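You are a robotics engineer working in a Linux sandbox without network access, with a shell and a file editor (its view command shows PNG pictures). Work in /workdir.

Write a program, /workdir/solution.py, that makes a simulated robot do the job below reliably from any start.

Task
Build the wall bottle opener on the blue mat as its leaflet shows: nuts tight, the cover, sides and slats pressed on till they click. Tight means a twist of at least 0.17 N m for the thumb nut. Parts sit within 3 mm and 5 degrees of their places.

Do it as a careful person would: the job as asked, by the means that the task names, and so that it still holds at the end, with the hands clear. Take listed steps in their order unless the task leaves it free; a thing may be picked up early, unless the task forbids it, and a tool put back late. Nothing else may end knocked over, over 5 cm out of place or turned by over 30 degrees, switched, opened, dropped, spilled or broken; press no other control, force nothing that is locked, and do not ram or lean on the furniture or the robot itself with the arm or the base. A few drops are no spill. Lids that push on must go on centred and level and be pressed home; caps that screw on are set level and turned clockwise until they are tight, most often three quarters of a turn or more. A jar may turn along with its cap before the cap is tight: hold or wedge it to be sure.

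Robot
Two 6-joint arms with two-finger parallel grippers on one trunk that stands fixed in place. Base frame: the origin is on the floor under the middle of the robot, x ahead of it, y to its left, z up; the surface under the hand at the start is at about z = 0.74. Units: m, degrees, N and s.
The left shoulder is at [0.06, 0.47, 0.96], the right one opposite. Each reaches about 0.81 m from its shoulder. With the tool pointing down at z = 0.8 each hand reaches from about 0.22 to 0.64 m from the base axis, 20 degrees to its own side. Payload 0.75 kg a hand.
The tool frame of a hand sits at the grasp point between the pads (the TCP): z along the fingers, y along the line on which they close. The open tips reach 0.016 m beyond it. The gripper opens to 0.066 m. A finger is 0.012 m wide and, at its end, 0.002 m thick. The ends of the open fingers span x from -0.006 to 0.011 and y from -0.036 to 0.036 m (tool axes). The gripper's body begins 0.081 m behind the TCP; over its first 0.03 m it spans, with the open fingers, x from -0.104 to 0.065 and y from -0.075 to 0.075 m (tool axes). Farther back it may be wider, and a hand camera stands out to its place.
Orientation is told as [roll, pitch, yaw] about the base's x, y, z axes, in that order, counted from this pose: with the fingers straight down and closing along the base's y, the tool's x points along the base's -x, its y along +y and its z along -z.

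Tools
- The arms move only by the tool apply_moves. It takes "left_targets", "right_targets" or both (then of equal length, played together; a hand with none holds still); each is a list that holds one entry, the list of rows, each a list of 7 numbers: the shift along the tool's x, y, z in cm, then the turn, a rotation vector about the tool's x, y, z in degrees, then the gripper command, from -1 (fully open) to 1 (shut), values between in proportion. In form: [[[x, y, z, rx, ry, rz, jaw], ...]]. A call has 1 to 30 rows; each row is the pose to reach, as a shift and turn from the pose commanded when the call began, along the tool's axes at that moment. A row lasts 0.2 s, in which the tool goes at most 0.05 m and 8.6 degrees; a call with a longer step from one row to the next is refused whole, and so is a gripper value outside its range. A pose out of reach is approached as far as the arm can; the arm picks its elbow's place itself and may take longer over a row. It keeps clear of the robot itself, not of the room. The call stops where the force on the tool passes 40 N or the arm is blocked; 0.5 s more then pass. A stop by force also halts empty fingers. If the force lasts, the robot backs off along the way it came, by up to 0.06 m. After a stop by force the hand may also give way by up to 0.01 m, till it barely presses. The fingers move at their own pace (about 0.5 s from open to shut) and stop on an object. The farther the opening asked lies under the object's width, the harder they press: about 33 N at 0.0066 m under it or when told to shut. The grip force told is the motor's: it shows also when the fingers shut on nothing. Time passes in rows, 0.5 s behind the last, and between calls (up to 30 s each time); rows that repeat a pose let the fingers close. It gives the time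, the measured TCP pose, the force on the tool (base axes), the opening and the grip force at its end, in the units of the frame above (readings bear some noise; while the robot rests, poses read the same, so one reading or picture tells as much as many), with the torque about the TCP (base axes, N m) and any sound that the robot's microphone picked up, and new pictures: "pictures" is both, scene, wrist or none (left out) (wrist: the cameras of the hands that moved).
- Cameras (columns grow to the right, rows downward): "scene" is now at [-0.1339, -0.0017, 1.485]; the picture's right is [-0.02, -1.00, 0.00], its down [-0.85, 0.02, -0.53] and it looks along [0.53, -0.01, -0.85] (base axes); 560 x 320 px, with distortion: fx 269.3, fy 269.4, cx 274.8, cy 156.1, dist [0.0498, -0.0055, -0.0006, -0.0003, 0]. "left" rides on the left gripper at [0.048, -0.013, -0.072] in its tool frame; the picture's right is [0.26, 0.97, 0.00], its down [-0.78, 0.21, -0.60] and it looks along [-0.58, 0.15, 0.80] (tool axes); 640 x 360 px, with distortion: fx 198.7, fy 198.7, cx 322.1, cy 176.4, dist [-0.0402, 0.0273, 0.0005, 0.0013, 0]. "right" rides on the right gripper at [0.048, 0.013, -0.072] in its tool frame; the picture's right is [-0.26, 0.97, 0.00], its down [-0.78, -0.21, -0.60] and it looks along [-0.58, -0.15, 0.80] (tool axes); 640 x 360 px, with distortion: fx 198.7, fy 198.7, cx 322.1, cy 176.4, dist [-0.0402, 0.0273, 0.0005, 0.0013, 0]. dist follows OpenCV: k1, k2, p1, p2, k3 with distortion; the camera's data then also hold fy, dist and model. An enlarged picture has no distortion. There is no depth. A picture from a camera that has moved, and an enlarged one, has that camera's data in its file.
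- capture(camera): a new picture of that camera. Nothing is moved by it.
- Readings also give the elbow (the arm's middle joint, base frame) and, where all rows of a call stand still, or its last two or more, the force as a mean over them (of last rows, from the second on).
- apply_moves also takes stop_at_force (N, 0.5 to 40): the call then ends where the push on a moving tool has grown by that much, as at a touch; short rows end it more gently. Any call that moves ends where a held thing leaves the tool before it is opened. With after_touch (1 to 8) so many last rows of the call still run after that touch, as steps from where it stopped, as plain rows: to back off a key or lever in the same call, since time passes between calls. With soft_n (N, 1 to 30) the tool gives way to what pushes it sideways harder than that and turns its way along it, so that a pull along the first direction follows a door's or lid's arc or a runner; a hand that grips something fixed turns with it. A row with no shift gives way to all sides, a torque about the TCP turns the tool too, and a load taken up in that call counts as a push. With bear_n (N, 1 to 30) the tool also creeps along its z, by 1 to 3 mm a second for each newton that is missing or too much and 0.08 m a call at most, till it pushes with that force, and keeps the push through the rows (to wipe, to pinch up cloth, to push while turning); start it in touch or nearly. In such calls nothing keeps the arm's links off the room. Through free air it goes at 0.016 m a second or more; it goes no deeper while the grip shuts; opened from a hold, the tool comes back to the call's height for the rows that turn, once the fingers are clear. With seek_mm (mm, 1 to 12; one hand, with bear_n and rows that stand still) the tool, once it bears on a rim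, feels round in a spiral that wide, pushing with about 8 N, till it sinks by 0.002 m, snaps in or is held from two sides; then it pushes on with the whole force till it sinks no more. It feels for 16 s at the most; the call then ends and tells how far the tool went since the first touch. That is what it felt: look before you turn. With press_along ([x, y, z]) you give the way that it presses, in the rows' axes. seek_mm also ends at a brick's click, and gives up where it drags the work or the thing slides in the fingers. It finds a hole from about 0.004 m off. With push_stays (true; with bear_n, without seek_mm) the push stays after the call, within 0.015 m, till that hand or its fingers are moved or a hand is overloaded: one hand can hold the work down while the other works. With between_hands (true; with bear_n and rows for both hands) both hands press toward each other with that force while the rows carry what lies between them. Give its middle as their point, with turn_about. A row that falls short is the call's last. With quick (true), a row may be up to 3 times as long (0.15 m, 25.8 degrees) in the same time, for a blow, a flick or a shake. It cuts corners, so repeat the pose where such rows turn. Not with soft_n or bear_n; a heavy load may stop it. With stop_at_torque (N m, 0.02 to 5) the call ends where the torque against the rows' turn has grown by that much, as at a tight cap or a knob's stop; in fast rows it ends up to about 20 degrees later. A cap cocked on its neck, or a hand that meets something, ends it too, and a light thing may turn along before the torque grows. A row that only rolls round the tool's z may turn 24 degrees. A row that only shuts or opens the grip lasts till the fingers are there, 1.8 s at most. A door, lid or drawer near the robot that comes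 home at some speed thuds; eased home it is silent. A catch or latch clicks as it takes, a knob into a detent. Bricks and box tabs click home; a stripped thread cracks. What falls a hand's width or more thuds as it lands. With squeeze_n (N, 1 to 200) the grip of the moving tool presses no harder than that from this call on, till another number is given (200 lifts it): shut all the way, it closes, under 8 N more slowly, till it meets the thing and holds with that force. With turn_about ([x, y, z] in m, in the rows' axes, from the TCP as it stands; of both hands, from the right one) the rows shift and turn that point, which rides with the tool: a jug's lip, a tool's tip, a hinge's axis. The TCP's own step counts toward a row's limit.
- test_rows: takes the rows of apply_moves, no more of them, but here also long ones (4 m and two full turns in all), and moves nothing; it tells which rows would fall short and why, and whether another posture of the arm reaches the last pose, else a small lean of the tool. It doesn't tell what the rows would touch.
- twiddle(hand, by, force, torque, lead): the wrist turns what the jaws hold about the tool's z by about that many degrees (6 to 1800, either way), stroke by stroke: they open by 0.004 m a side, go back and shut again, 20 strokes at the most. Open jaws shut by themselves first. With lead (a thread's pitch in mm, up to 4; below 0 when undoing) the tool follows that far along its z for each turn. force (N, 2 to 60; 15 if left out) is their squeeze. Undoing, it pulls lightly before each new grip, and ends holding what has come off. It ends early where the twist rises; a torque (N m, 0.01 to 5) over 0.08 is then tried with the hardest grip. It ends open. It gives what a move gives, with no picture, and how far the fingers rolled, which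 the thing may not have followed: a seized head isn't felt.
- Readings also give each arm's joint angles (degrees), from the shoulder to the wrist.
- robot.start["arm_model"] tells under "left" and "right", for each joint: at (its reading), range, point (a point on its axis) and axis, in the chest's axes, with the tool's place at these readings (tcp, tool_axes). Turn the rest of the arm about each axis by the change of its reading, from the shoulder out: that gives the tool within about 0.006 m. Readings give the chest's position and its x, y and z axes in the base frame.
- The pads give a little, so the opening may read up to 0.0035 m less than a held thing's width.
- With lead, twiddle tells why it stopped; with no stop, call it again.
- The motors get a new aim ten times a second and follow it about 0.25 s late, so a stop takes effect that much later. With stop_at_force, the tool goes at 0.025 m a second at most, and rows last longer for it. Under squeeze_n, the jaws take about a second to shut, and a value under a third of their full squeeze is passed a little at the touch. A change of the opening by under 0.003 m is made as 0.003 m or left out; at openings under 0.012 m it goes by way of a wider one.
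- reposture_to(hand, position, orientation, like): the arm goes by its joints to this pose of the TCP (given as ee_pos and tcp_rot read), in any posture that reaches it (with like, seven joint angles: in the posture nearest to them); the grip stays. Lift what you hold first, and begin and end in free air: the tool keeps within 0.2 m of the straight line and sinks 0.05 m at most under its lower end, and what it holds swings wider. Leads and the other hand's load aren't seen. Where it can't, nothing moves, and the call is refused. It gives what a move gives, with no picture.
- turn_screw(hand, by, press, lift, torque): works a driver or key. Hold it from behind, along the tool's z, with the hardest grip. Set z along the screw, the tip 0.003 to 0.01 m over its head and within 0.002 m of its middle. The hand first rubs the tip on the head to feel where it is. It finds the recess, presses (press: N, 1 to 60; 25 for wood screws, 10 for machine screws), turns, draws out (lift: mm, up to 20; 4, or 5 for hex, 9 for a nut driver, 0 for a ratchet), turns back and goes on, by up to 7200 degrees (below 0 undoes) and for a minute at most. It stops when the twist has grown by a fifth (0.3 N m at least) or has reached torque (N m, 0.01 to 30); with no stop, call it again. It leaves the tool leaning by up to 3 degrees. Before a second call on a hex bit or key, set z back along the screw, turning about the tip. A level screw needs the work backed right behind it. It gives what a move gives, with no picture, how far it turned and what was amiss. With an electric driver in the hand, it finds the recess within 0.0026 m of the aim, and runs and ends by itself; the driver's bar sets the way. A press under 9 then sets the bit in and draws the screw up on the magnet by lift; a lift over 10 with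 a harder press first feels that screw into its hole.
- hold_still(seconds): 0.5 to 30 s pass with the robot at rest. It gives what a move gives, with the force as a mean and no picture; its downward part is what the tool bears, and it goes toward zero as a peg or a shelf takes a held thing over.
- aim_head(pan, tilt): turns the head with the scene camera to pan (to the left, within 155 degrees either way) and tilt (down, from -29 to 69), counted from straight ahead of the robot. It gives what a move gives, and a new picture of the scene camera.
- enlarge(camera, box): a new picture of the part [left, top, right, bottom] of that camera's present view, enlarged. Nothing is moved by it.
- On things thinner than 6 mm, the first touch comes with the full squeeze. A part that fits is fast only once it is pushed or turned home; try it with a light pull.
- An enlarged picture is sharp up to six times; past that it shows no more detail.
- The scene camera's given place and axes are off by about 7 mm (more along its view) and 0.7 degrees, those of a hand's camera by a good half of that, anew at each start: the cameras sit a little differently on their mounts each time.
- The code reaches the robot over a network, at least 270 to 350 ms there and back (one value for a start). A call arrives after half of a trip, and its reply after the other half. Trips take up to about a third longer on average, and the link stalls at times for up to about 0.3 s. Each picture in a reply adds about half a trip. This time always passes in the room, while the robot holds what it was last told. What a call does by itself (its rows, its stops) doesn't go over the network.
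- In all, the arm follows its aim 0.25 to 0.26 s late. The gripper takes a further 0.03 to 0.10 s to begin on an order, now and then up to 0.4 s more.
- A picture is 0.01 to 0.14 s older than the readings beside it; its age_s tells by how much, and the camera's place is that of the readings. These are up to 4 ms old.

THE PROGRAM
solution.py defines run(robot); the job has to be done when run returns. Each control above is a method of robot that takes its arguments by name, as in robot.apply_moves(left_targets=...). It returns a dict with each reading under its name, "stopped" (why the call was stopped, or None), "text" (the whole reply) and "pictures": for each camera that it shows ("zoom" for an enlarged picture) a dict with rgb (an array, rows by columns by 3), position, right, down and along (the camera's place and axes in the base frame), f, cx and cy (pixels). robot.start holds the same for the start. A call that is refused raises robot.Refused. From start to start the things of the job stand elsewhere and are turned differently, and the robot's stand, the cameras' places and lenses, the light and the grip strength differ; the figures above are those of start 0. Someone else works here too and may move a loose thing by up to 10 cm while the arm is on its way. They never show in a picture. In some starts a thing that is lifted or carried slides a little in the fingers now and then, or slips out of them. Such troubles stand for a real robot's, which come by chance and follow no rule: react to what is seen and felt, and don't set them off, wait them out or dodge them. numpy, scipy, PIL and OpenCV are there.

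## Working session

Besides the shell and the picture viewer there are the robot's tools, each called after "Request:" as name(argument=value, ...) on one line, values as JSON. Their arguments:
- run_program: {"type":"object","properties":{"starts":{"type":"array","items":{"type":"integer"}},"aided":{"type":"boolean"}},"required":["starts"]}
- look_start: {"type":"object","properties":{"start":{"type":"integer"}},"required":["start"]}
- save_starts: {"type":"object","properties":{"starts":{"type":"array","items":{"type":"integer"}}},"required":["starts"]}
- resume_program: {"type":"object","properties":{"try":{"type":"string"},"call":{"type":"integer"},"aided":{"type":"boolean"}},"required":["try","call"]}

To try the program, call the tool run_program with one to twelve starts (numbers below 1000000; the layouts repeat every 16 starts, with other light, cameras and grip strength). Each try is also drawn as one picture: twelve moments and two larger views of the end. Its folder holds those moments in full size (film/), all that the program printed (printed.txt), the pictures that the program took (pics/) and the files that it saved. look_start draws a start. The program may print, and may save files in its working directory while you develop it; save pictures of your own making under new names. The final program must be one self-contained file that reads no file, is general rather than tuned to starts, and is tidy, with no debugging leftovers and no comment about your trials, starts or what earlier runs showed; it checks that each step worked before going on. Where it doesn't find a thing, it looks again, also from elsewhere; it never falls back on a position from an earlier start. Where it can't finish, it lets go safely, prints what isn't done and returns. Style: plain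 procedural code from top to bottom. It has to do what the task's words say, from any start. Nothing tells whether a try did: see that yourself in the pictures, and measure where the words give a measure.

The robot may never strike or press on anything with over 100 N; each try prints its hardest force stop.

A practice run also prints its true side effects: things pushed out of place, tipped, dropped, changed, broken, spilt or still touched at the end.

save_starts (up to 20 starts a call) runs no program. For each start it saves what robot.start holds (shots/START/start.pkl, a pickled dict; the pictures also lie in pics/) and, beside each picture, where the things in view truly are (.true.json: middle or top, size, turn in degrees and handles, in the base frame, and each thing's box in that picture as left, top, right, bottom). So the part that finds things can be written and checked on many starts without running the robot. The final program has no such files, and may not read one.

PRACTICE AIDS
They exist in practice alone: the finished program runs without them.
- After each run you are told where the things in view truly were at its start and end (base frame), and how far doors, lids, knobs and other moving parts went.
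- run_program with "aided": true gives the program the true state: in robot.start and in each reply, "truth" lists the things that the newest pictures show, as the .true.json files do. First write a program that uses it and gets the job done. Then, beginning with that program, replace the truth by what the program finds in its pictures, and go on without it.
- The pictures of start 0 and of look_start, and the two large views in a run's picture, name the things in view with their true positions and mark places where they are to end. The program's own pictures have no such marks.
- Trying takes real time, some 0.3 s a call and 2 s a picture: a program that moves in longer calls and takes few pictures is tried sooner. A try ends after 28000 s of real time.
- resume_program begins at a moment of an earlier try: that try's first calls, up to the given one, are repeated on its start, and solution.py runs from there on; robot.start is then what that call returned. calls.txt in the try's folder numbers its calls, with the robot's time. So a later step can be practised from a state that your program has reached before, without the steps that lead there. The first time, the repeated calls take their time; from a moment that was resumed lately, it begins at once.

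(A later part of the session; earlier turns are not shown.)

```bash
cd /workdir; cat src/c_find.py src/f_look.py
```

```text
# ---------------------------------------------------------------- finding things

# Lit and shaded tone of each part against the table's: log brightness, red over green, green over blue.
TONES = {
    'plinth': ((1.1, -0.25, -0.11), (0.5, -0.09, 0.11)), 'opener': ((0.0, -0.23, -0.18), (-0.9, -0.2, -0.17)),
    'bottom': ((0.55, 0.03, 0.13), (-0.55, 0.26, 0.48)), 'side': ((0.8, -0.1, 0.14), (-0.4, 0.17, 0.55)),
    'slat': ((0.22, 0.47, 0.08), (-0.3, 0.6, 0.25)), 'nut': ((1.0, -0.19, 0.04), (-0.75, 0.2, 0.68)),
    'slug': ((1.2, -0.34, -0.24), (-0.4, -0.08, 0.05)), 'cover': ((0.7, -0.15, 0.04), (0.0, -0.05, 0.19))}
# The turn about its own z after which a part looks and fits the same.
SYMMETRY = {'board': 360, 'plinth': 180, 'opener': 360, 'bottom': 180, 'side': 180, 'slat': 180,
            'nut': 15, 'slug': 15, 'cover': 15}
ROUND = ('nut', 'slug', 'cover')
SLOTTED = ('side', 'bottom')
# How else a part may lie after a fall: turned about its own x (degrees), or propped up on something (mm).
PROPPED, ON_SIDE = ((0, 4), (0, 12)), ((90, 0),)
FALLS = {'nut': ((62, 0), (90, 0), (180, 0)), 'slug': ((45, 0), (90, 0)), 'cover': ((90, 0), (180, 0)),
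         'bottom': ON_SIDE, 'side': ON_SIDE, 'plinth': PROPPED, 'opener': PROPPED, 'slat': PROPPED}
# How many of a shape's first solids have tops on which a part may come to rest.
SUPPORTS = {'bench': 7, 'surroundings': 3, 'board': 1, 'plinth': 1, 'opener': 1}
# Where the board's middle is looked for, from the robot; and the parts, from the mat's middle.
BOARD_AREA = np.array([[0.38, -0.25], [0.75, 0.33]])
AREA = np.array([[-0.30, -0.28], [0.18, 0.32]])


def grid(low, high, step):
    x, y = np.meshgrid(np.arange(low[0], high[0], step), np.arange(low[1], high[1], step), indexing='ij')
    return np.stack([x, y, 0 * x], -1)


BOARD_SHIFTS = grid((-0.02, -0.008), (0.021, 0.009), 0.004)[:, ::2].reshape(-1, 3)


def find_mat(picture, board):
    """The pose of the rectangle of the mat's size that best covers the blue near the board; or None."""
    step = 0.002
    points = grid(board['pose'][:2, 3] - (0.25, 0.35), board['pose'][:2, 3] + (0.25, 0.35), step) + UP * TABLE
    pixels, depth = project(picture, points)
    covered = hidden(points.reshape(-1, 3), picture['pose'][:3, 3], board).reshape(depth.shape)
    shown = in_frame(picture, pixels, depth) & ~covered
    colour = np.log(colours_at(picture, pixels) + 8)
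    colour -= np.median(colour[shown], axis=0)
    blue = np.minimum((colour[..., 2] - colour[..., 0]) / 0.8, (colour[..., 2] - colour[..., 1]) / 0.43)
    blue = np.clip((blue - 0.35) / 0.25, -0.6, 1) * shown
    best = (0.04, None)
    for yaw in np.arange(-25, 25.1, 1) * DEG:
        offset = grid((-0.2, -0.2), (0.201, 0.201), step) @ about(2, yaw)
        kernel = (np.abs(offset[..., :2]) < (0.075, 0.18)).all(-1)
        merit = cv2.filter2D(blue, -1, kernel / kernel.sum(), borderType=cv2.BORDER_CONSTANT)
        merit[np.linalg.norm(points - board['pose'][:3, 3], axis=-1) > 0.16] = 0
        if merit.max() > best[0]:
            best = (merit.max(), flat(*points.reshape(-1, 3)[merit.argmax()], yaw))
    return best[1]


def joined(tiles):
    """One picture out of several enlarged ones of the same view."""
    def inner(picture):
        return np.array([[picture['focal'][0], 0, picture['centre'][0]],
                         [0, picture['focal'][1], picture['centre'][1]], [0, 0, 1]])
    whole = dict(tiles[0])
    sizes = [np.array(tile['image'].shape[1::-1]) for tile in tiles]
    maps = [inner(whole) @ whole['pose'][:3, :3].T @ tile['pose'][:3, :3] @ np.linalg.inv(inner(tile)) for tile in tiles]
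    corners = np.vstack([cv2.perspectiveTransform(np.array([[(0.0, 0.0), span]]), warp)[0] for span, warp in zip(sizes, maps)])
    low = np.ceil(corners.min(0))
    span = tuple((corners.max(0) - low - 1).astype(int))
    total, weight = 0, 1e-9
    for tile, warp in zip(tiles, maps):
        warp = np.array([[1, 0, -low[0]], [0, 1, -low[1]], [0, 0, 1]]) @ warp
        fade = np.outer(*[np.bartlett(n) + 0.01 for n in tile['image'].shape[:2]]).astype(np.float32)
        fade = cv2.warpPerspective(fade, warp, span)[..., None]
        total = total + fade * cv2.warpPerspective(tile['image'], warp, span, borderMode=cv2.BORDER_REPLICATE)
        weight = weight + fade
    whole.update(image=(total / weight).astype(np.float32), centre=whole['centre'] - low)
    return whole


def tone_match(job, picture, kind, pixels):
    """From 0 to 1: how well the colour at each pixel suits this kind of part."""
    if 'table tone' not in picture:
        places, depth = project(picture, carry(job['bench']['pose'], grid((-0.28, -0.26), (0.14, 0.24), 0.01)))
        places = places[in_frame(picture, places, depth)]
        picture['table tone'] = np.median(colours_at(picture, places[None])[0], axis=0) if len(places) else 90.0
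    rows = np.resize(pixels, (len(pixels) // 1000 + 1, 1000, 2))
    level = np.log((colours_at(picture, rows).reshape(-1, 3)[:len(pixels)] + 8) / (picture['table tone'] + 8))
    leeway = (0.3, 0.08, 0.12)
    tone = np.column_stack([level.mean(1), -np.diff(level)]) / leeway
    lit, shaded = np.array(TONES[kind]) / leeway
    share = np.clip((tone - lit) @ (shaded - lit) / size(shaded - lit) ** 2, 0, 1)
    return np.exp(-0.5 * ((tone - lit - np.outer(share, shaded - lit)) ** 2).sum(1))


def shown_points(picture, body, screens):
    """Points within a body that the picture shows past the screens."""
    corners = body['shape']['corners']
    mix = np.random.default_rng(0).dirichlet(np.full(len(corners), 2.5 / len(corners)), 60)
    points = carry(body['pose'], mix @ corners)
    shown = in_frame(picture, *project(picture, points))
    for screen in screens:
        shown &= ~hidden(points, picture['pose'][:3, 3], screen)
    return points[shown]


def colour_match(job, picture, body, screens):
    points = shown_points(picture, body, screens)
    return tone_match(job, picture, body['kind'], project(picture, points)[0]).mean() if len(points) > 3 else 0.0


def resting_height(bodies, kind, points):
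    """The height of that among the bodies on which a part rests when its middle is over these points."""
    if kind == 'board':
        return np.full(points.shape[:-1], TABLE + 0.002)
    height = np.full(points.shape[:-1], TABLE)
    for body in bodies:
        reach = 0.45 * SHAPES[kind]['radius'] if body['kind'] == 'bench' and kind not in ROUND else 0
        local = carry(invert(body['pose']), points)[..., :2]
        for _, low, high in body['shape']['solids'][:SUPPORTS.get(body['kind'], 0)]:
            over = ((local > low[:2] - reach) & (local < high[:2] + reach)).all(-1)
            height = np.where(over, np.maximum(height, body['pose'][2, 3] + high[2]), height)
    return height


def lying(kind, tipped):
    """The pose of a part that rests with its middle over the origin."""
    turn = about(0, tipped * DEG)
    middle = turn @ SHAPES[kind]['middle']
    return pose(turn, (-middle[0], -middle[1], -(SHAPES[kind]['corners'] @ turn.T)[:, 2].min()))


def unexplained(picture, maps, known):
    """The edge maps with what the known bodies account for toned down."""
    covered = np.zeros(maps.shape[1:], np.uint8)
    for body in known:
        corners, depths = project(picture, carry(body['pose'], body['shape']['corners']))
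        if body['kind'] in TONES and depths.min() > 0.01:
            cv2.fillConvexPoly(covered, cv2.convexHull(np.int32(corners / 2)), 1)
        elif body['kind'] in ('board', 'bench'):
            for pixel in edge_samples(picture, [body], spacing=3)['pixel']:
                cv2.circle(covered, np.int32(pixel / 2 + 0.5), 2, 1, -1)
    return np.where(covered > 0, np.float32(0.25), np.minimum(maps, 0.7))


def likely_poses(job, picture, kind, screens, tipped, propped):
    """The places and turns at which the picture's edges look most like the part."""
    shape, rest = SHAPES[kind], lying(kind, tipped)
    step = max(0.0025, shape['radius'] / 26)
    if kind == 'board':
        places = grid(*BOARD_AREA, step).reshape(-1, 3)
    else:
        places = carry(job['bench']['pose'], grid(*AREA, step).reshape(-1, 3))
    places[:, 2] = resting_height(screens, kind, places) + propped * MM
    middles = places + carry(rest, shape['middle'])
    pixels, depth = project(picture, middles)
    tone = np.ones(len(places))
    if kind != 'board':
        upper = project(picture, places + 1.9 * carry(rest, shape['middle']))[0]
        tone = np.maximum(tone_match(job, picture, kind, pixels), tone_match(job, picture, kind, upper))
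    keep = in_frame(picture, pixels, depth) & (tone > 0.08) & (distance(middles, screens, 0.01) > 0.002)
    if not keep.any():
        return []
    places, pixels = places[keep], pixels[keep]
    maps = unexplained(picture, edge_maps(picture, 6 if kind == 'board' else 3), screens)
    yaws = [0] if kind in ROUND and tipped % 180 == 0 else np.arange(0, 360 if tipped else SYMMETRY[kind], 4 if step > 0.003 else 6)
    merit = np.zeros((len(places), len(yaws)))
    cells = np.unique(places[:, :2] // (0.1 * np.median(depth[keep])), axis=0, return_inverse=True)[1].ravel()
    for cell in range(cells.max() + 1):
        inside = np.nonzero(cells == cell)[0]
        anchor = inside[len(inside) // 2]
        for column, yaw in enumerate(yaws):
            frame = flat(*places[anchor], yaw * DEG) @ rest
            points, along, _ = outline(shape, carry(invert(frame), picture['pose'][:3, 3]))
            some = slice(0, None, len(points) // 70 + 1)
            template = project(picture, carry(frame, points[some]))[0]
            tangent = project(picture, carry(frame, points[some] + 1e-4 * along[some]))[0] - template
            merit[inside, column] = edge_support(maps, pixels[inside, None] + template - pixels[anchor], tangent[:, ::-1] * (1, -1))
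    merit *= 1 + tone[keep, None]
    found = []
    while len(found) < 50 and merit.max() > 0:
        row, column = np.unravel_index(merit.argmax(), merit.shape)
        found += [flat(*places[row], (yaws[column] + flip) * DEG) @ rest for flip in range(0, SYMMETRY[kind], 180)]
        merit[np.linalg.norm(places[:, :2] - places[row, :2], axis=1) < 2.5 * step] = 0
    return found


def middle_of(body):
    return carry(body['pose'], body['shape']['middle'])


def in_line(picture, body, others):
    """Whether the body only covers a known one of its kind."""
    eye = picture['pose'][:3, 3]
    ray = (middle_of(body) - eye) / size(middle_of(body) - eye)
    return any(other['kind'] == body['kind'] and size(np.cross(middle_of(other) - eye, ray)) < 0.008 for other in others)


def bar_contrast(picture, opener):
    """Above zero if the opener's shiny bar is at the end where its pose has it."""
    spots = (grid((19, -8), (25.1, 8.1), 1) + (0, 0, 12)) * MM
    bar, hood = [colours_at(picture, project(picture, carry(opener['pose'], spots * (end, 1, 1)))[0]) for end in (1, -1)]
    return np.ptp(bar.mean((1, 2))) - np.ptp(hood.mean((1, 2)))


def mere_scenery(job, body, screens):
    """Whether the first and the last picture from above show the same at the body's place, though no such part was there."""
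    places = [middle for kind, middle in job['first places'] if kind == body['kind']]
    if len(job['overviews']) < 2 or any(size(place - middle_of(body)) < 0.006 + body['shape']['radius'] / 4 for place in places):
        return False
    points = shown_points(job['overviews'][1], body, screens)
    if len(points) < 25:
        return False
    first, last = [np.log(colours_at(picture, project(picture, points[None])[0])[0] + 8) for picture in job['overviews']]
    return np.percentile(np.abs(last - first).max(1), 75) < 0.16


def merit_of(job, picture, body, screens):
    """From 0 to 1: how well a fitted body agrees with the picture and with what else is known."""
    others = [screen for screen in screens if screen['kind'] != 'bench']
    inner = carry(body['pose'], 0.7 * body['shape']['corners'] + 0.3 * body['shape']['middle'])
    if distance(inner, others, 0.01).min() < 0 or in_line(picture, body, others):
        return 0
    if sum(kind == body['kind'] and size(middle - middle_of(body)) < 0.008 for kind, middle in job['sought in vain']) > 1:
        return 0
    if body['kind'] == 'opener' and bar_contrast(picture, body) < 0:
        return 0
    merit = body['match'] * body['seen'] / (body['seen'] + 3)
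    if body['kind'] == 'board':
        return merit
    by_leaflet = carry(invert(job['bench']['pose']), middle_of(body))[0] > 0.115
    merit *= (0.85 if by_leaflet else 1) * (0.65 if mere_scenery(job, body, screens) else 1)
    return merit * min(1, 0.4 + colour_match(job, picture, body, screens))


def search(job, picture, kind, screens, tipped=0, propped=0, least=0.47):
    """The body of this kind that fits the picture best, apart from those that are known; or None."""
    maps = np.minimum(edge_maps(picture, 6 if kind == 'board' else 3), 0.7)
    bodies = []
    for frame in likely_poses(job, picture, kind, screens, tipped, propped):
        body = {'kind': kind, 'shape': SHAPES[kind], 'pose': frame}
        samples = edge_samples(picture, [body], screens)
        if len(samples['pixel']) > 8:
            body.update(seen=len(samples['pixel']), match=edge_support(maps, samples['pixel'], samples['normal']))
            bodies.append(body)
    bodies = sorted(bodies, key=lambda body: -merit_of(job, picture, body, screens))[:6]
    if kind in SLOTTED and not tipped:
        bodies += [{'kind': kind, 'shape': SHAPES[kind], 'pose': job['bench']['pose'] @ slot} for slot in SLOTS]
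    for body in bodies:
        height, tilt = 0.006 if propped or kind == 'board' else 0.001, 10 * DEG * (propped > 0)
        rough_fit(picture, [body], screens, mover([body], spread(0.005 if kind == 'board' else 0.0015, 0, tilt, 2 * DEG), middle_of(body)))
        fine_fit([picture], [body], screens, [mover([body], spread(0.004, height, tilt, 3 * DEG), middle_of(body))])
        body['merit'] = merit_of(job, picture, body, screens)
    return max((body for body in bodies if body['merit'] > least), key=lambda body: body['merit'], default=None)


def refit(picture, body, shifts):
    """The best of the fits of a lying body that begin at these shifts from its pose."""
    trials = [dict(body, pose=pose(place=shift) @ body['pose']) for shift in shifts]
    for trial in trials * 2:
        fine_fit([picture], [trial], [], [mover([trial], spread(0.006, 0.004, 0, 3 * DEG))])
    return max(trials, key=lambda trial: trial['match'])


def find_bench(job, picture):
    """Finds the board, the mat and the tray, and corrects the picture's pose by their known sizes."""
    board = search(job, picture, 'board', [], least=0.3)
    if board is None:
        return False
    board = refit(picture, board, BOARD_SHIFTS)
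    sight = board['pose'][:3, 3] - picture['pose'][:3, 3]
    board['pose'][:3, 3] += sight * (TABLE + 0.002 - board['pose'][2, 3]) / sight[2]
    movers = [mover([picture], spread(0.007, 0.01, 0.7 * DEG, 0.7 * DEG)), mover([board], spread(0.02, 0, 0, 3 * DEG))]
    fine_fit([picture], [board], [], movers)
    mat = find_mat(picture, board)
    if mat is None:
        return False
    bench = {'kind': 'bench', 'shape': SHAPES['bench'], 'pose': mat}
    fine_fit([picture], [bench, board], [], movers + [mover([bench], spread(0.004, 0, 0, DEG))])
    job.update(board=board, bench=bench, surroundings={'kind': 'surroundings', 'shape': SURROUNDINGS, 'pose': bench['pose']})
    return bench['match'] > 0.35 and board['match'] > 0.6


# ---------------------------------------------------------------- looking

# The least match of a good fit, in all and in its weakest direction.
GOOD_MATCH, ALL_ROUND = 0.5, 0.38
# The doubt about the tilt of a part that may have fallen, and of one that was seen or put down since.
UNCHECKED, CHECKED = 3 * DEG, 0.5 * DEG


def enlarged(robot, camera, box):
    return picture_of(robot.enlarge(camera=camera, box=[int(round(side)) for side in box])['pictures']['zoom'])


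def overview(job, area):
    """A sharp picture of the scene camera that shows these points."""
    robot = job['robot']
    wide = picture_of(robot.capture(camera='scene')['pictures']['scene'])
    limit = np.array(wide['image'].shape[1::-1])
    pixels = np.clip(project(wide, area)[0], 0, limit)
    tile = limit // 4
    low, high = np.minimum(pixels.min(0), limit - tile), np.maximum(pixels.max(0) - tile, 0)
    counts = np.ceil(np.maximum(high - low, 0) / (tile - 4)).astype(int) + 1
    starts = itertools.product(*[np.linspace(a, b, count).round() for a, b, count in zip(low, high, counts)])
    picture = joined([enlarged(robot, 'scene', (*start, *(start + tile))) for start in starts])
    picture['pose'] = job['scene fix'] @ picture['pose']
    return picture


def hand_pictures(arm, points=None):
    """A picture of the hand's camera, and an enlarged one round the points, at their likely true poses."""
    robot, hand = arm['robot'], arm['hand']
    pictures = [picture_of(robot.capture(camera=hand)['pictures'][hand])]
    age_errors(arm)

    def correct(picture):
        arm['joints'] = joints_at(hand, picture['pose'] @ invert(arm['mount']))
        picture['pose'] = true_tool(arm, arm['joints'], arm['error']) @ arm['mount']
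    correct(pictures[0])
    if points is not None:
        limit = np.array(pictures[0]['image'].shape[1::-1])
        pixels = project(pictures[0], points)[0]
        span = limit * np.clip(((np.ptp(pixels, axis=0) + 24) / limit).max(), 0.25, 0.55)
        start = np.clip((pixels.min(0) + pixels.max(0) - span) / 2, 0, limit - span)
        pictures.append(enlarged(robot, hand, (*start, *(start + span))))
        correct(pictures[1])
    return pictures


def fingers_of(arm):
    return {'kind': 'fingers', 'shape': finger_shape(arm['gap'] + 0.002 * (arm['held'] is not None)), 'pose': grip_pose(arm)}


def measure_fingers(arm):
    """Finds where the fingers truly are before the hand's camera, whose place is least sure along its view."""
    mount, twists = arm['mount'], spread(0.005, 0.005, 0.004, 0.004)
    starts = [pose(place=mount[:3, 2] * depth) for depth in np.arange(-0.016, 0.013, 0.004)]
    for opening in (0.034, 0.014):
        set_opening(arm, opening)
        pictures = hand_pictures(arm, carry(grip_pose(arm), np.array([(-0.01, -0.03, 0.02), (0.015, 0.03, -0.025)])))
        pictures, fits = [dict(picture, pose=mount) for picture in pictures], []
        for start in starts:
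            fingers = dict(fingers_of(arm), pose=start)
            group = mover([fingers], twists, mount[:3, 3])
            rough_fit(pictures[0], [fingers], [], group)
            fine_fit(pictures[:1], [fingers], [], [group])
            fits.append((fine_fit(pictures, [fingers], [], [group])[0], fingers['pose'], group['doubt']))
        _, arm['fingers'], doubt = max(fits, key=lambda fit: fit[0])
        starts, twists = [arm['fingers']], twists @ np.linalg.cholesky(doubt) * 2
    set_opening(arm, FULL_OPENING)


def grip_doubt(arm, scale):
    """How a part can sit askew between the fingers: mostly along their faces."""
    axes = grip_pose(arm)[:3, :3]
    sizes = np.array([scale, 0.3 * MM, scale, 0.7 * DEG, scale / MM * 1.5 * DEG, 0.7 * DEG])
    return np.kron(np.eye(2), axes) * sizes


def sits_well(body):
    return body['seen'] < 25 or body['match'] > GOOD_MATCH


def rating(body):
    return body['match'] * body['seen'] / (body['seen'] + 20) - 0.5 * (body['weakest'] < ALL_ROUND)


def fit_afresh(pictures, body, screens, starts, twists, pivot, least=-np.inf):
    """Moves a body to the best of its fits from several starts, each a pose and a deduction from its rating."""
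    for frame, deduction in starts:
        trial = dict(body, pose=frame)
        group = mover([trial], twists, pivot)
        rough_fit(pictures[0], [trial], screens, group, False)
        fine_fit(pictures[:1], [trial], screens, [group])
        fine_fit(pictures, [trial], screens, [group], FINER)
        if rating(trial) - deduction > least:
            least = rating(trial) - deduction
            body.update(trial)


def fit_grip(pictures, arm, fingers, screens):
    """Finds the held part anew, however it has turned or slid between the fingers."""
    part, tip, closing = arm['held'], carry(fingers['pose'], TIP), fingers['pose'][:3, 1]
    sideways = np.cross(closing, UP)
    twists = [np.r_[0, 0, 0, closing * angle] for angle in range(-24, 25, 8)]
    twists += [np.r_[-UP * sink, closing * angle] for angle in (-10, 0, 10) for sink in (5, 10, 15)]
    twists += [np.r_[sideways * slide, 0, 0, 0] for slide in (-12, -6, 6, 12)]
    twists += [np.r_[0, 0, 0, sideways * angle] for angle in (-26, -13, 13, 26) if part['kind'] in ROUND]
    starts = [(twisted(part['pose'], twist * np.repeat((MM, DEG), 3), tip), 0.003 * size(twist)) for twist in twists]
    fit_afresh(pictures, part, screens, starts, grip_doubt(arm, 0.003), tip)


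def fit_fallen(pictures, part, screens):
    """Finds a round part anew near its place, however it is tipped. A nut on its head looks much like one that stands."""
    kind, middle, starts = part['kind'], middle_of(part), []
    spot = (*middle[:2], resting_height(screens, kind, middle[None])[0])
    deductions = {0: 0.02, 90: 0.08, **{'nut': {60: 0.08, 180: -0.06}, 'cover': {180: 0.08}, 'slug': {45: 0.08}}[kind]}
    for tipped in (0, 25, 45, 65, 90) if kind == 'slug' else range(0, 181, 30):
        yaws = yaw_of(part['pose']) + np.linspace(0, 2 * np.pi, 1 + int(14 * np.sin(tipped * DEG)), endpoint=False)
        starts += [(flat(*spot, yaw) @ lying(kind, tipped), deductions.get(tipped, 0.16)) for yaw in yaws]
    twists = spread(0.005, 0.002, 6 * DEG, 8 * DEG)
    fit_afresh(pictures, part, screens, starts, twists, middle, rating(part))
    if not upright(part['pose']):
        starts = [(twisted(part['pose'], twists @ CHANCE.normal(0, 0.5, 6), middle_of(part)), 0.01) for _ in range(24)]
        fit_afresh(pictures, part, screens, starts, twists / 3, middle_of(part), rating(part))


def convincing(body):
    """Whether a fit shows the body beyond doubt. The edges of a part that may have fallen have to match all round."""
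    if body.get('state') == 'loose' and (body['kind'] in ROUND or body['askew'] == UNCHECKED):
        return body['seen'] >= 80 and sits_well(body) and body['weakest'] > (0.66 if body['kind'] == 'plinth' else ALL_ROUND)
    return body['seen'] >= 25 and sits_well(body)


def fit_view(job, arm, pictures, fingers, still, target, leeway, first):
    """Fits the camera, the board, the loose things and the held part to the pictures of a hand's camera.

    A rough search comes first: for the camera by all that stands still, for the board apart from that, or for neither.
    """
    wide, held, screens = pictures[0], arm['held'], [fingers, job['surroundings']]
    carried, built = [] if held is None else [held], assembly(job)
    loose = [body for body in still if body.get('state') == 'loose']
    camera = tool_mover(arm, [*pictures, fingers, *carried], 0.2 * (leeway - 1))
    stir = 0.003 * leeway if job['board']['stirred'] else 0.0008 * leeway ** 1.5
    groups = [camera, mover(built, spread(stir, 0.0002, 0.05 * DEG, 6 * stir))]
    if first == 'together':
        rough_fit(wide, still, screens + carried, camera)
    if first == 'apart':
        rough_fit(wide, [job['bench'], *loose], screens + carried + built, camera)
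        rough_fit(wide, built, screens + carried + loose, groups[1])
    for body in loose:
        if body is target:
            doubt = spread(0.003, 0.0005 + body['askew'] * body['shape']['radius'], body['askew'], 1.5 * DEG)
            groups.append(mover([body], leeway * doubt, middle_of(body)))
            rough_fit(wide, [body], screens + [other for other in still if other is not body], groups[-1])
        else:
            groups.append(mover([body], spread(0.0015, 0.0004, 0, 0.7 * DEG)))
    if target is not None and target.get('state') == 'set':
        groups.append(mover([target], spread(0.0004, target['lift'] / 2 + 0.001, DEG, 0.3 * DEG), middle_of(target)))
        if target['lift']:
            rough_fit(wide, [target], screens + [other for other in still if other is not target], groups[-1])
    for body in carried:
        if leeway > 1 and first == 'together':
            fit_grip(pictures, arm, fingers, screens)
        groups.append(mover([body], grip_doubt(arm, 0.002), carry(fingers['pose'], TIP)))
        rough_fit(wide, [body], screens, groups[-1])
    fine_fit(pictures[:1], still + carried, screens, groups)
    return fine_fit(pictures, still + carried, screens, groups, FINER)[0], camera


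def look(job, arm, target=None, close=True):
    """Takes pictures with the hand's camera and brings all that is known up to them.

    What doesn't fit stays as it was. Returns the wide picture if the board, the held part and the
    target all fit; else None.
    """
    held = arm['held']
    if held is not None:
        held['pose'] = grip_pose(arm) @ held['grip']
    wanted = [body for body in (held, target) if body is not None]
    points = carry(wanted[0]['pose'], wanted[0]['shape']['corners']) if wanted and close else None
    if close and held is not None:
        points = np.vstack([points, points - UP * 0.02])
    pictures = hand_pictures(arm, points)
    wide, fingers = pictures[0], fingers_of(arm)
    if held is not None:
        held['pose'] = fingers['pose'] @ held['grip']
    still = [body for body in things(job, job['surroundings'])
             if body['shape']['radius'] > 0.1 or in_frame(wide, *project(wide, middle_of(body)), -40)]
    members = [*pictures, fingers, *things(job), *wanted]
    for body in members:
        body.update(seen=0, match=0, weakest=0)
    before, fits = [dict(body) for body in members], []
    for leeway, first in ((1, 'together'), (1, 'neither'), (1, 'apart'), (3, 'together'), (3, 'apart')):
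        match, camera = fit_view(job, arm, pictures, fingers, still, target, leeway, first)
        sound = match > GOOD_MATCH and (sits_well(job['board']) or match > 0.65 and job['board']['match'] > 0.3)
        good = sound and all(map(convincing, wanted))
        moved = camera['twists'] @ camera['moved']
        fits.append((good, sound, match - 0.01 * leeway - 3 * size(moved[:3]), camera, [dict(body) for body in members]))
        for body, old in zip(members, before):
            body['pose'] = old['pose']
        enough = 0.72 if size(moved[3:]) < 1.5 * DEG else 0.82
        if good and sits_well(job['board']) and match > enough and all(body['match'] > 0.7 for body in wanted):
            break
    _, sound, _, camera, fitted = max(fits, key=lambda fit: fit[:3])
    for body, new in zip(members, fitted):
        body.update(seen=new['seen'], match=new['match'], weakest=new['weakest'])
    job['debug'] = (pictures, [body for body in things(job, job['surroundings'])], fitted, members, max(fits, key=lambda fit: fit[:3])[2], camera, len(fits), None)
    if not sound:
        return None
    learn_errors(arm, camera)
    for body, new in zip(members, fitted):
        if 'image' in body or body.get('state') != 'loose' and body is not held or sits_well(body):
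            body['pose'] = new['pose']
    if target is not None and target.get('state') == 'loose' and target['kind'] in ROUND:
        if target['askew'] == UNCHECKED or target['match'] < 0.7:
            fit_fallen(pictures, target, [fingers, *things(job, target)])
    job['board']['stirred'] &= job['board']['seen'] < 25
    if held is not None and sits_well(held):
        held['grip'] = invert(fingers['pose']) @ held['pose']
    return wide if all(map(convincing, wanted)) else None
```

```bash
cd /workdir; tail -120 runs/046_start159/calls.txt | cut -c1-150
```

```text
458 864.9 s enlarge
459 867.3 s apply_moves
460 868.6 s apply_moves
461 871.0 s apply_moves
462 871.4 s capture
463 871.8 s enlarge
464 877.9 s apply_moves
465 879.1 s apply_moves
466 879.5 s capture
467 880.0 s enlarge
468 882.3 s apply_moves
469 884.2 s apply_moves
470 885.6 s apply_moves
471 888.1 s apply_moves
472 893.5 s apply_moves
473 895.2 s apply_moves
474 895.5 s capture
475 896.0 s enlarge
476 898.1 s apply_moves
477 899.8 s apply_moves
478 900.1 s capture
479 900.6 s enlarge
480 902.8 s apply_moves
481 904.2 s apply_moves
482 905.7 s apply_moves
483 907.1 s apply_moves
484 908.6 s apply_moves
485 910.1 s apply_moves
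486 911.5 s apply_moves
487 913.1 s apply_moves
488 914.6 s apply_moves
489 914.9 s capture
490 915.5 s enlarge
491 918.3 s apply_moves
492 920.1 s apply_moves
493 922.0 s apply_moves
494 923.8 s apply_moves
495 925.5 s apply_moves
496 926.9 s apply_moves
497 929.2 s apply_moves
498 929.6 s capture
499 930.1 s enlarge
500 934.2 s apply_moves
501 934.6 s capture
502 935.1 s enlarge
503 941.1 s apply_moves
504 941.5 s capture
505 941.9 s enlarge
506 942.4 s enlarge
507 943.0 s enlarge
508 943.5 s enlarge
509 953.7 s apply_moves
510 954.7 s apply_moves
511 955.1 s capture
512 955.6 s enlarge
513 961.6 s apply_moves
514 962.6 s apply_moves
515 963.0 s capture
516 963.4 s enlarge
517 963.9 s enlarge
518 964.5 s enlarge
519 965.0 s enlarge
520 979.2 s apply_moves
521 979.6 s capture
522 991.9 s apply_moves
523 992.9 s apply_moves
524 993.3 s capture
525 995.4 s apply_moves
526 996.9 s apply_moves
527 998.9 s apply_moves
528 1000.3 s apply_moves
529 1001.7 s apply_moves
530 1003.2 s apply_moves
531 1004.7 s apply_moves
532 1006.1 s apply_moves
533 1007.5 s apply_moves
534 1009.0 s apply_moves
535 1010.5 s apply_moves
536 1012.1 s apply_moves
537 1014.4 s apply_moves
538 1014.7 s capture
539 1020.5 s apply_moves
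540 1022.6 s apply_moves
541 1023.0 s capture
542 1023.5 s enlarge
543 1024.0 s enlarge
544 1024.5 s enlarge
545 1025.0 s enlarge
546 1034.7 s apply_moves
547 1035.0 s capture
548 1046.7 s apply_moves
549 1047.0 s capture
550 1047.5 s enlarge
551 1048.0 s enlarge
552 1048.6 s enlarge
553 1049.2 s enlarge
554 1059.0 s apply_moves
555 1059.4 s capture
556 1071.7 s apply_moves
557 1072.0 s capture
558 1072.5 s enlarge
559 1073.0 s enlarge
560 1073.6 s enlarge
561 1074.1 s enlarge
562 1083.9 s apply_moves
563 1084.3 s capture
564 1095.9 s apply_moves
565 1096.2 s capture
566 1096.7 s enlarge
567 1097.2 s enlarge
568 1097.7 s enlarge
569 1098.2 s enlarge
570 1103.9 s capture
571 1104.5 s enlarge
572 1105.0 s enlarge
573 1105.5 s enlarge
574 1106.0 s enlarge
575 1115.5 s apply_moves
576 1115.8 s capture
577 1127.5 s apply_moves
```

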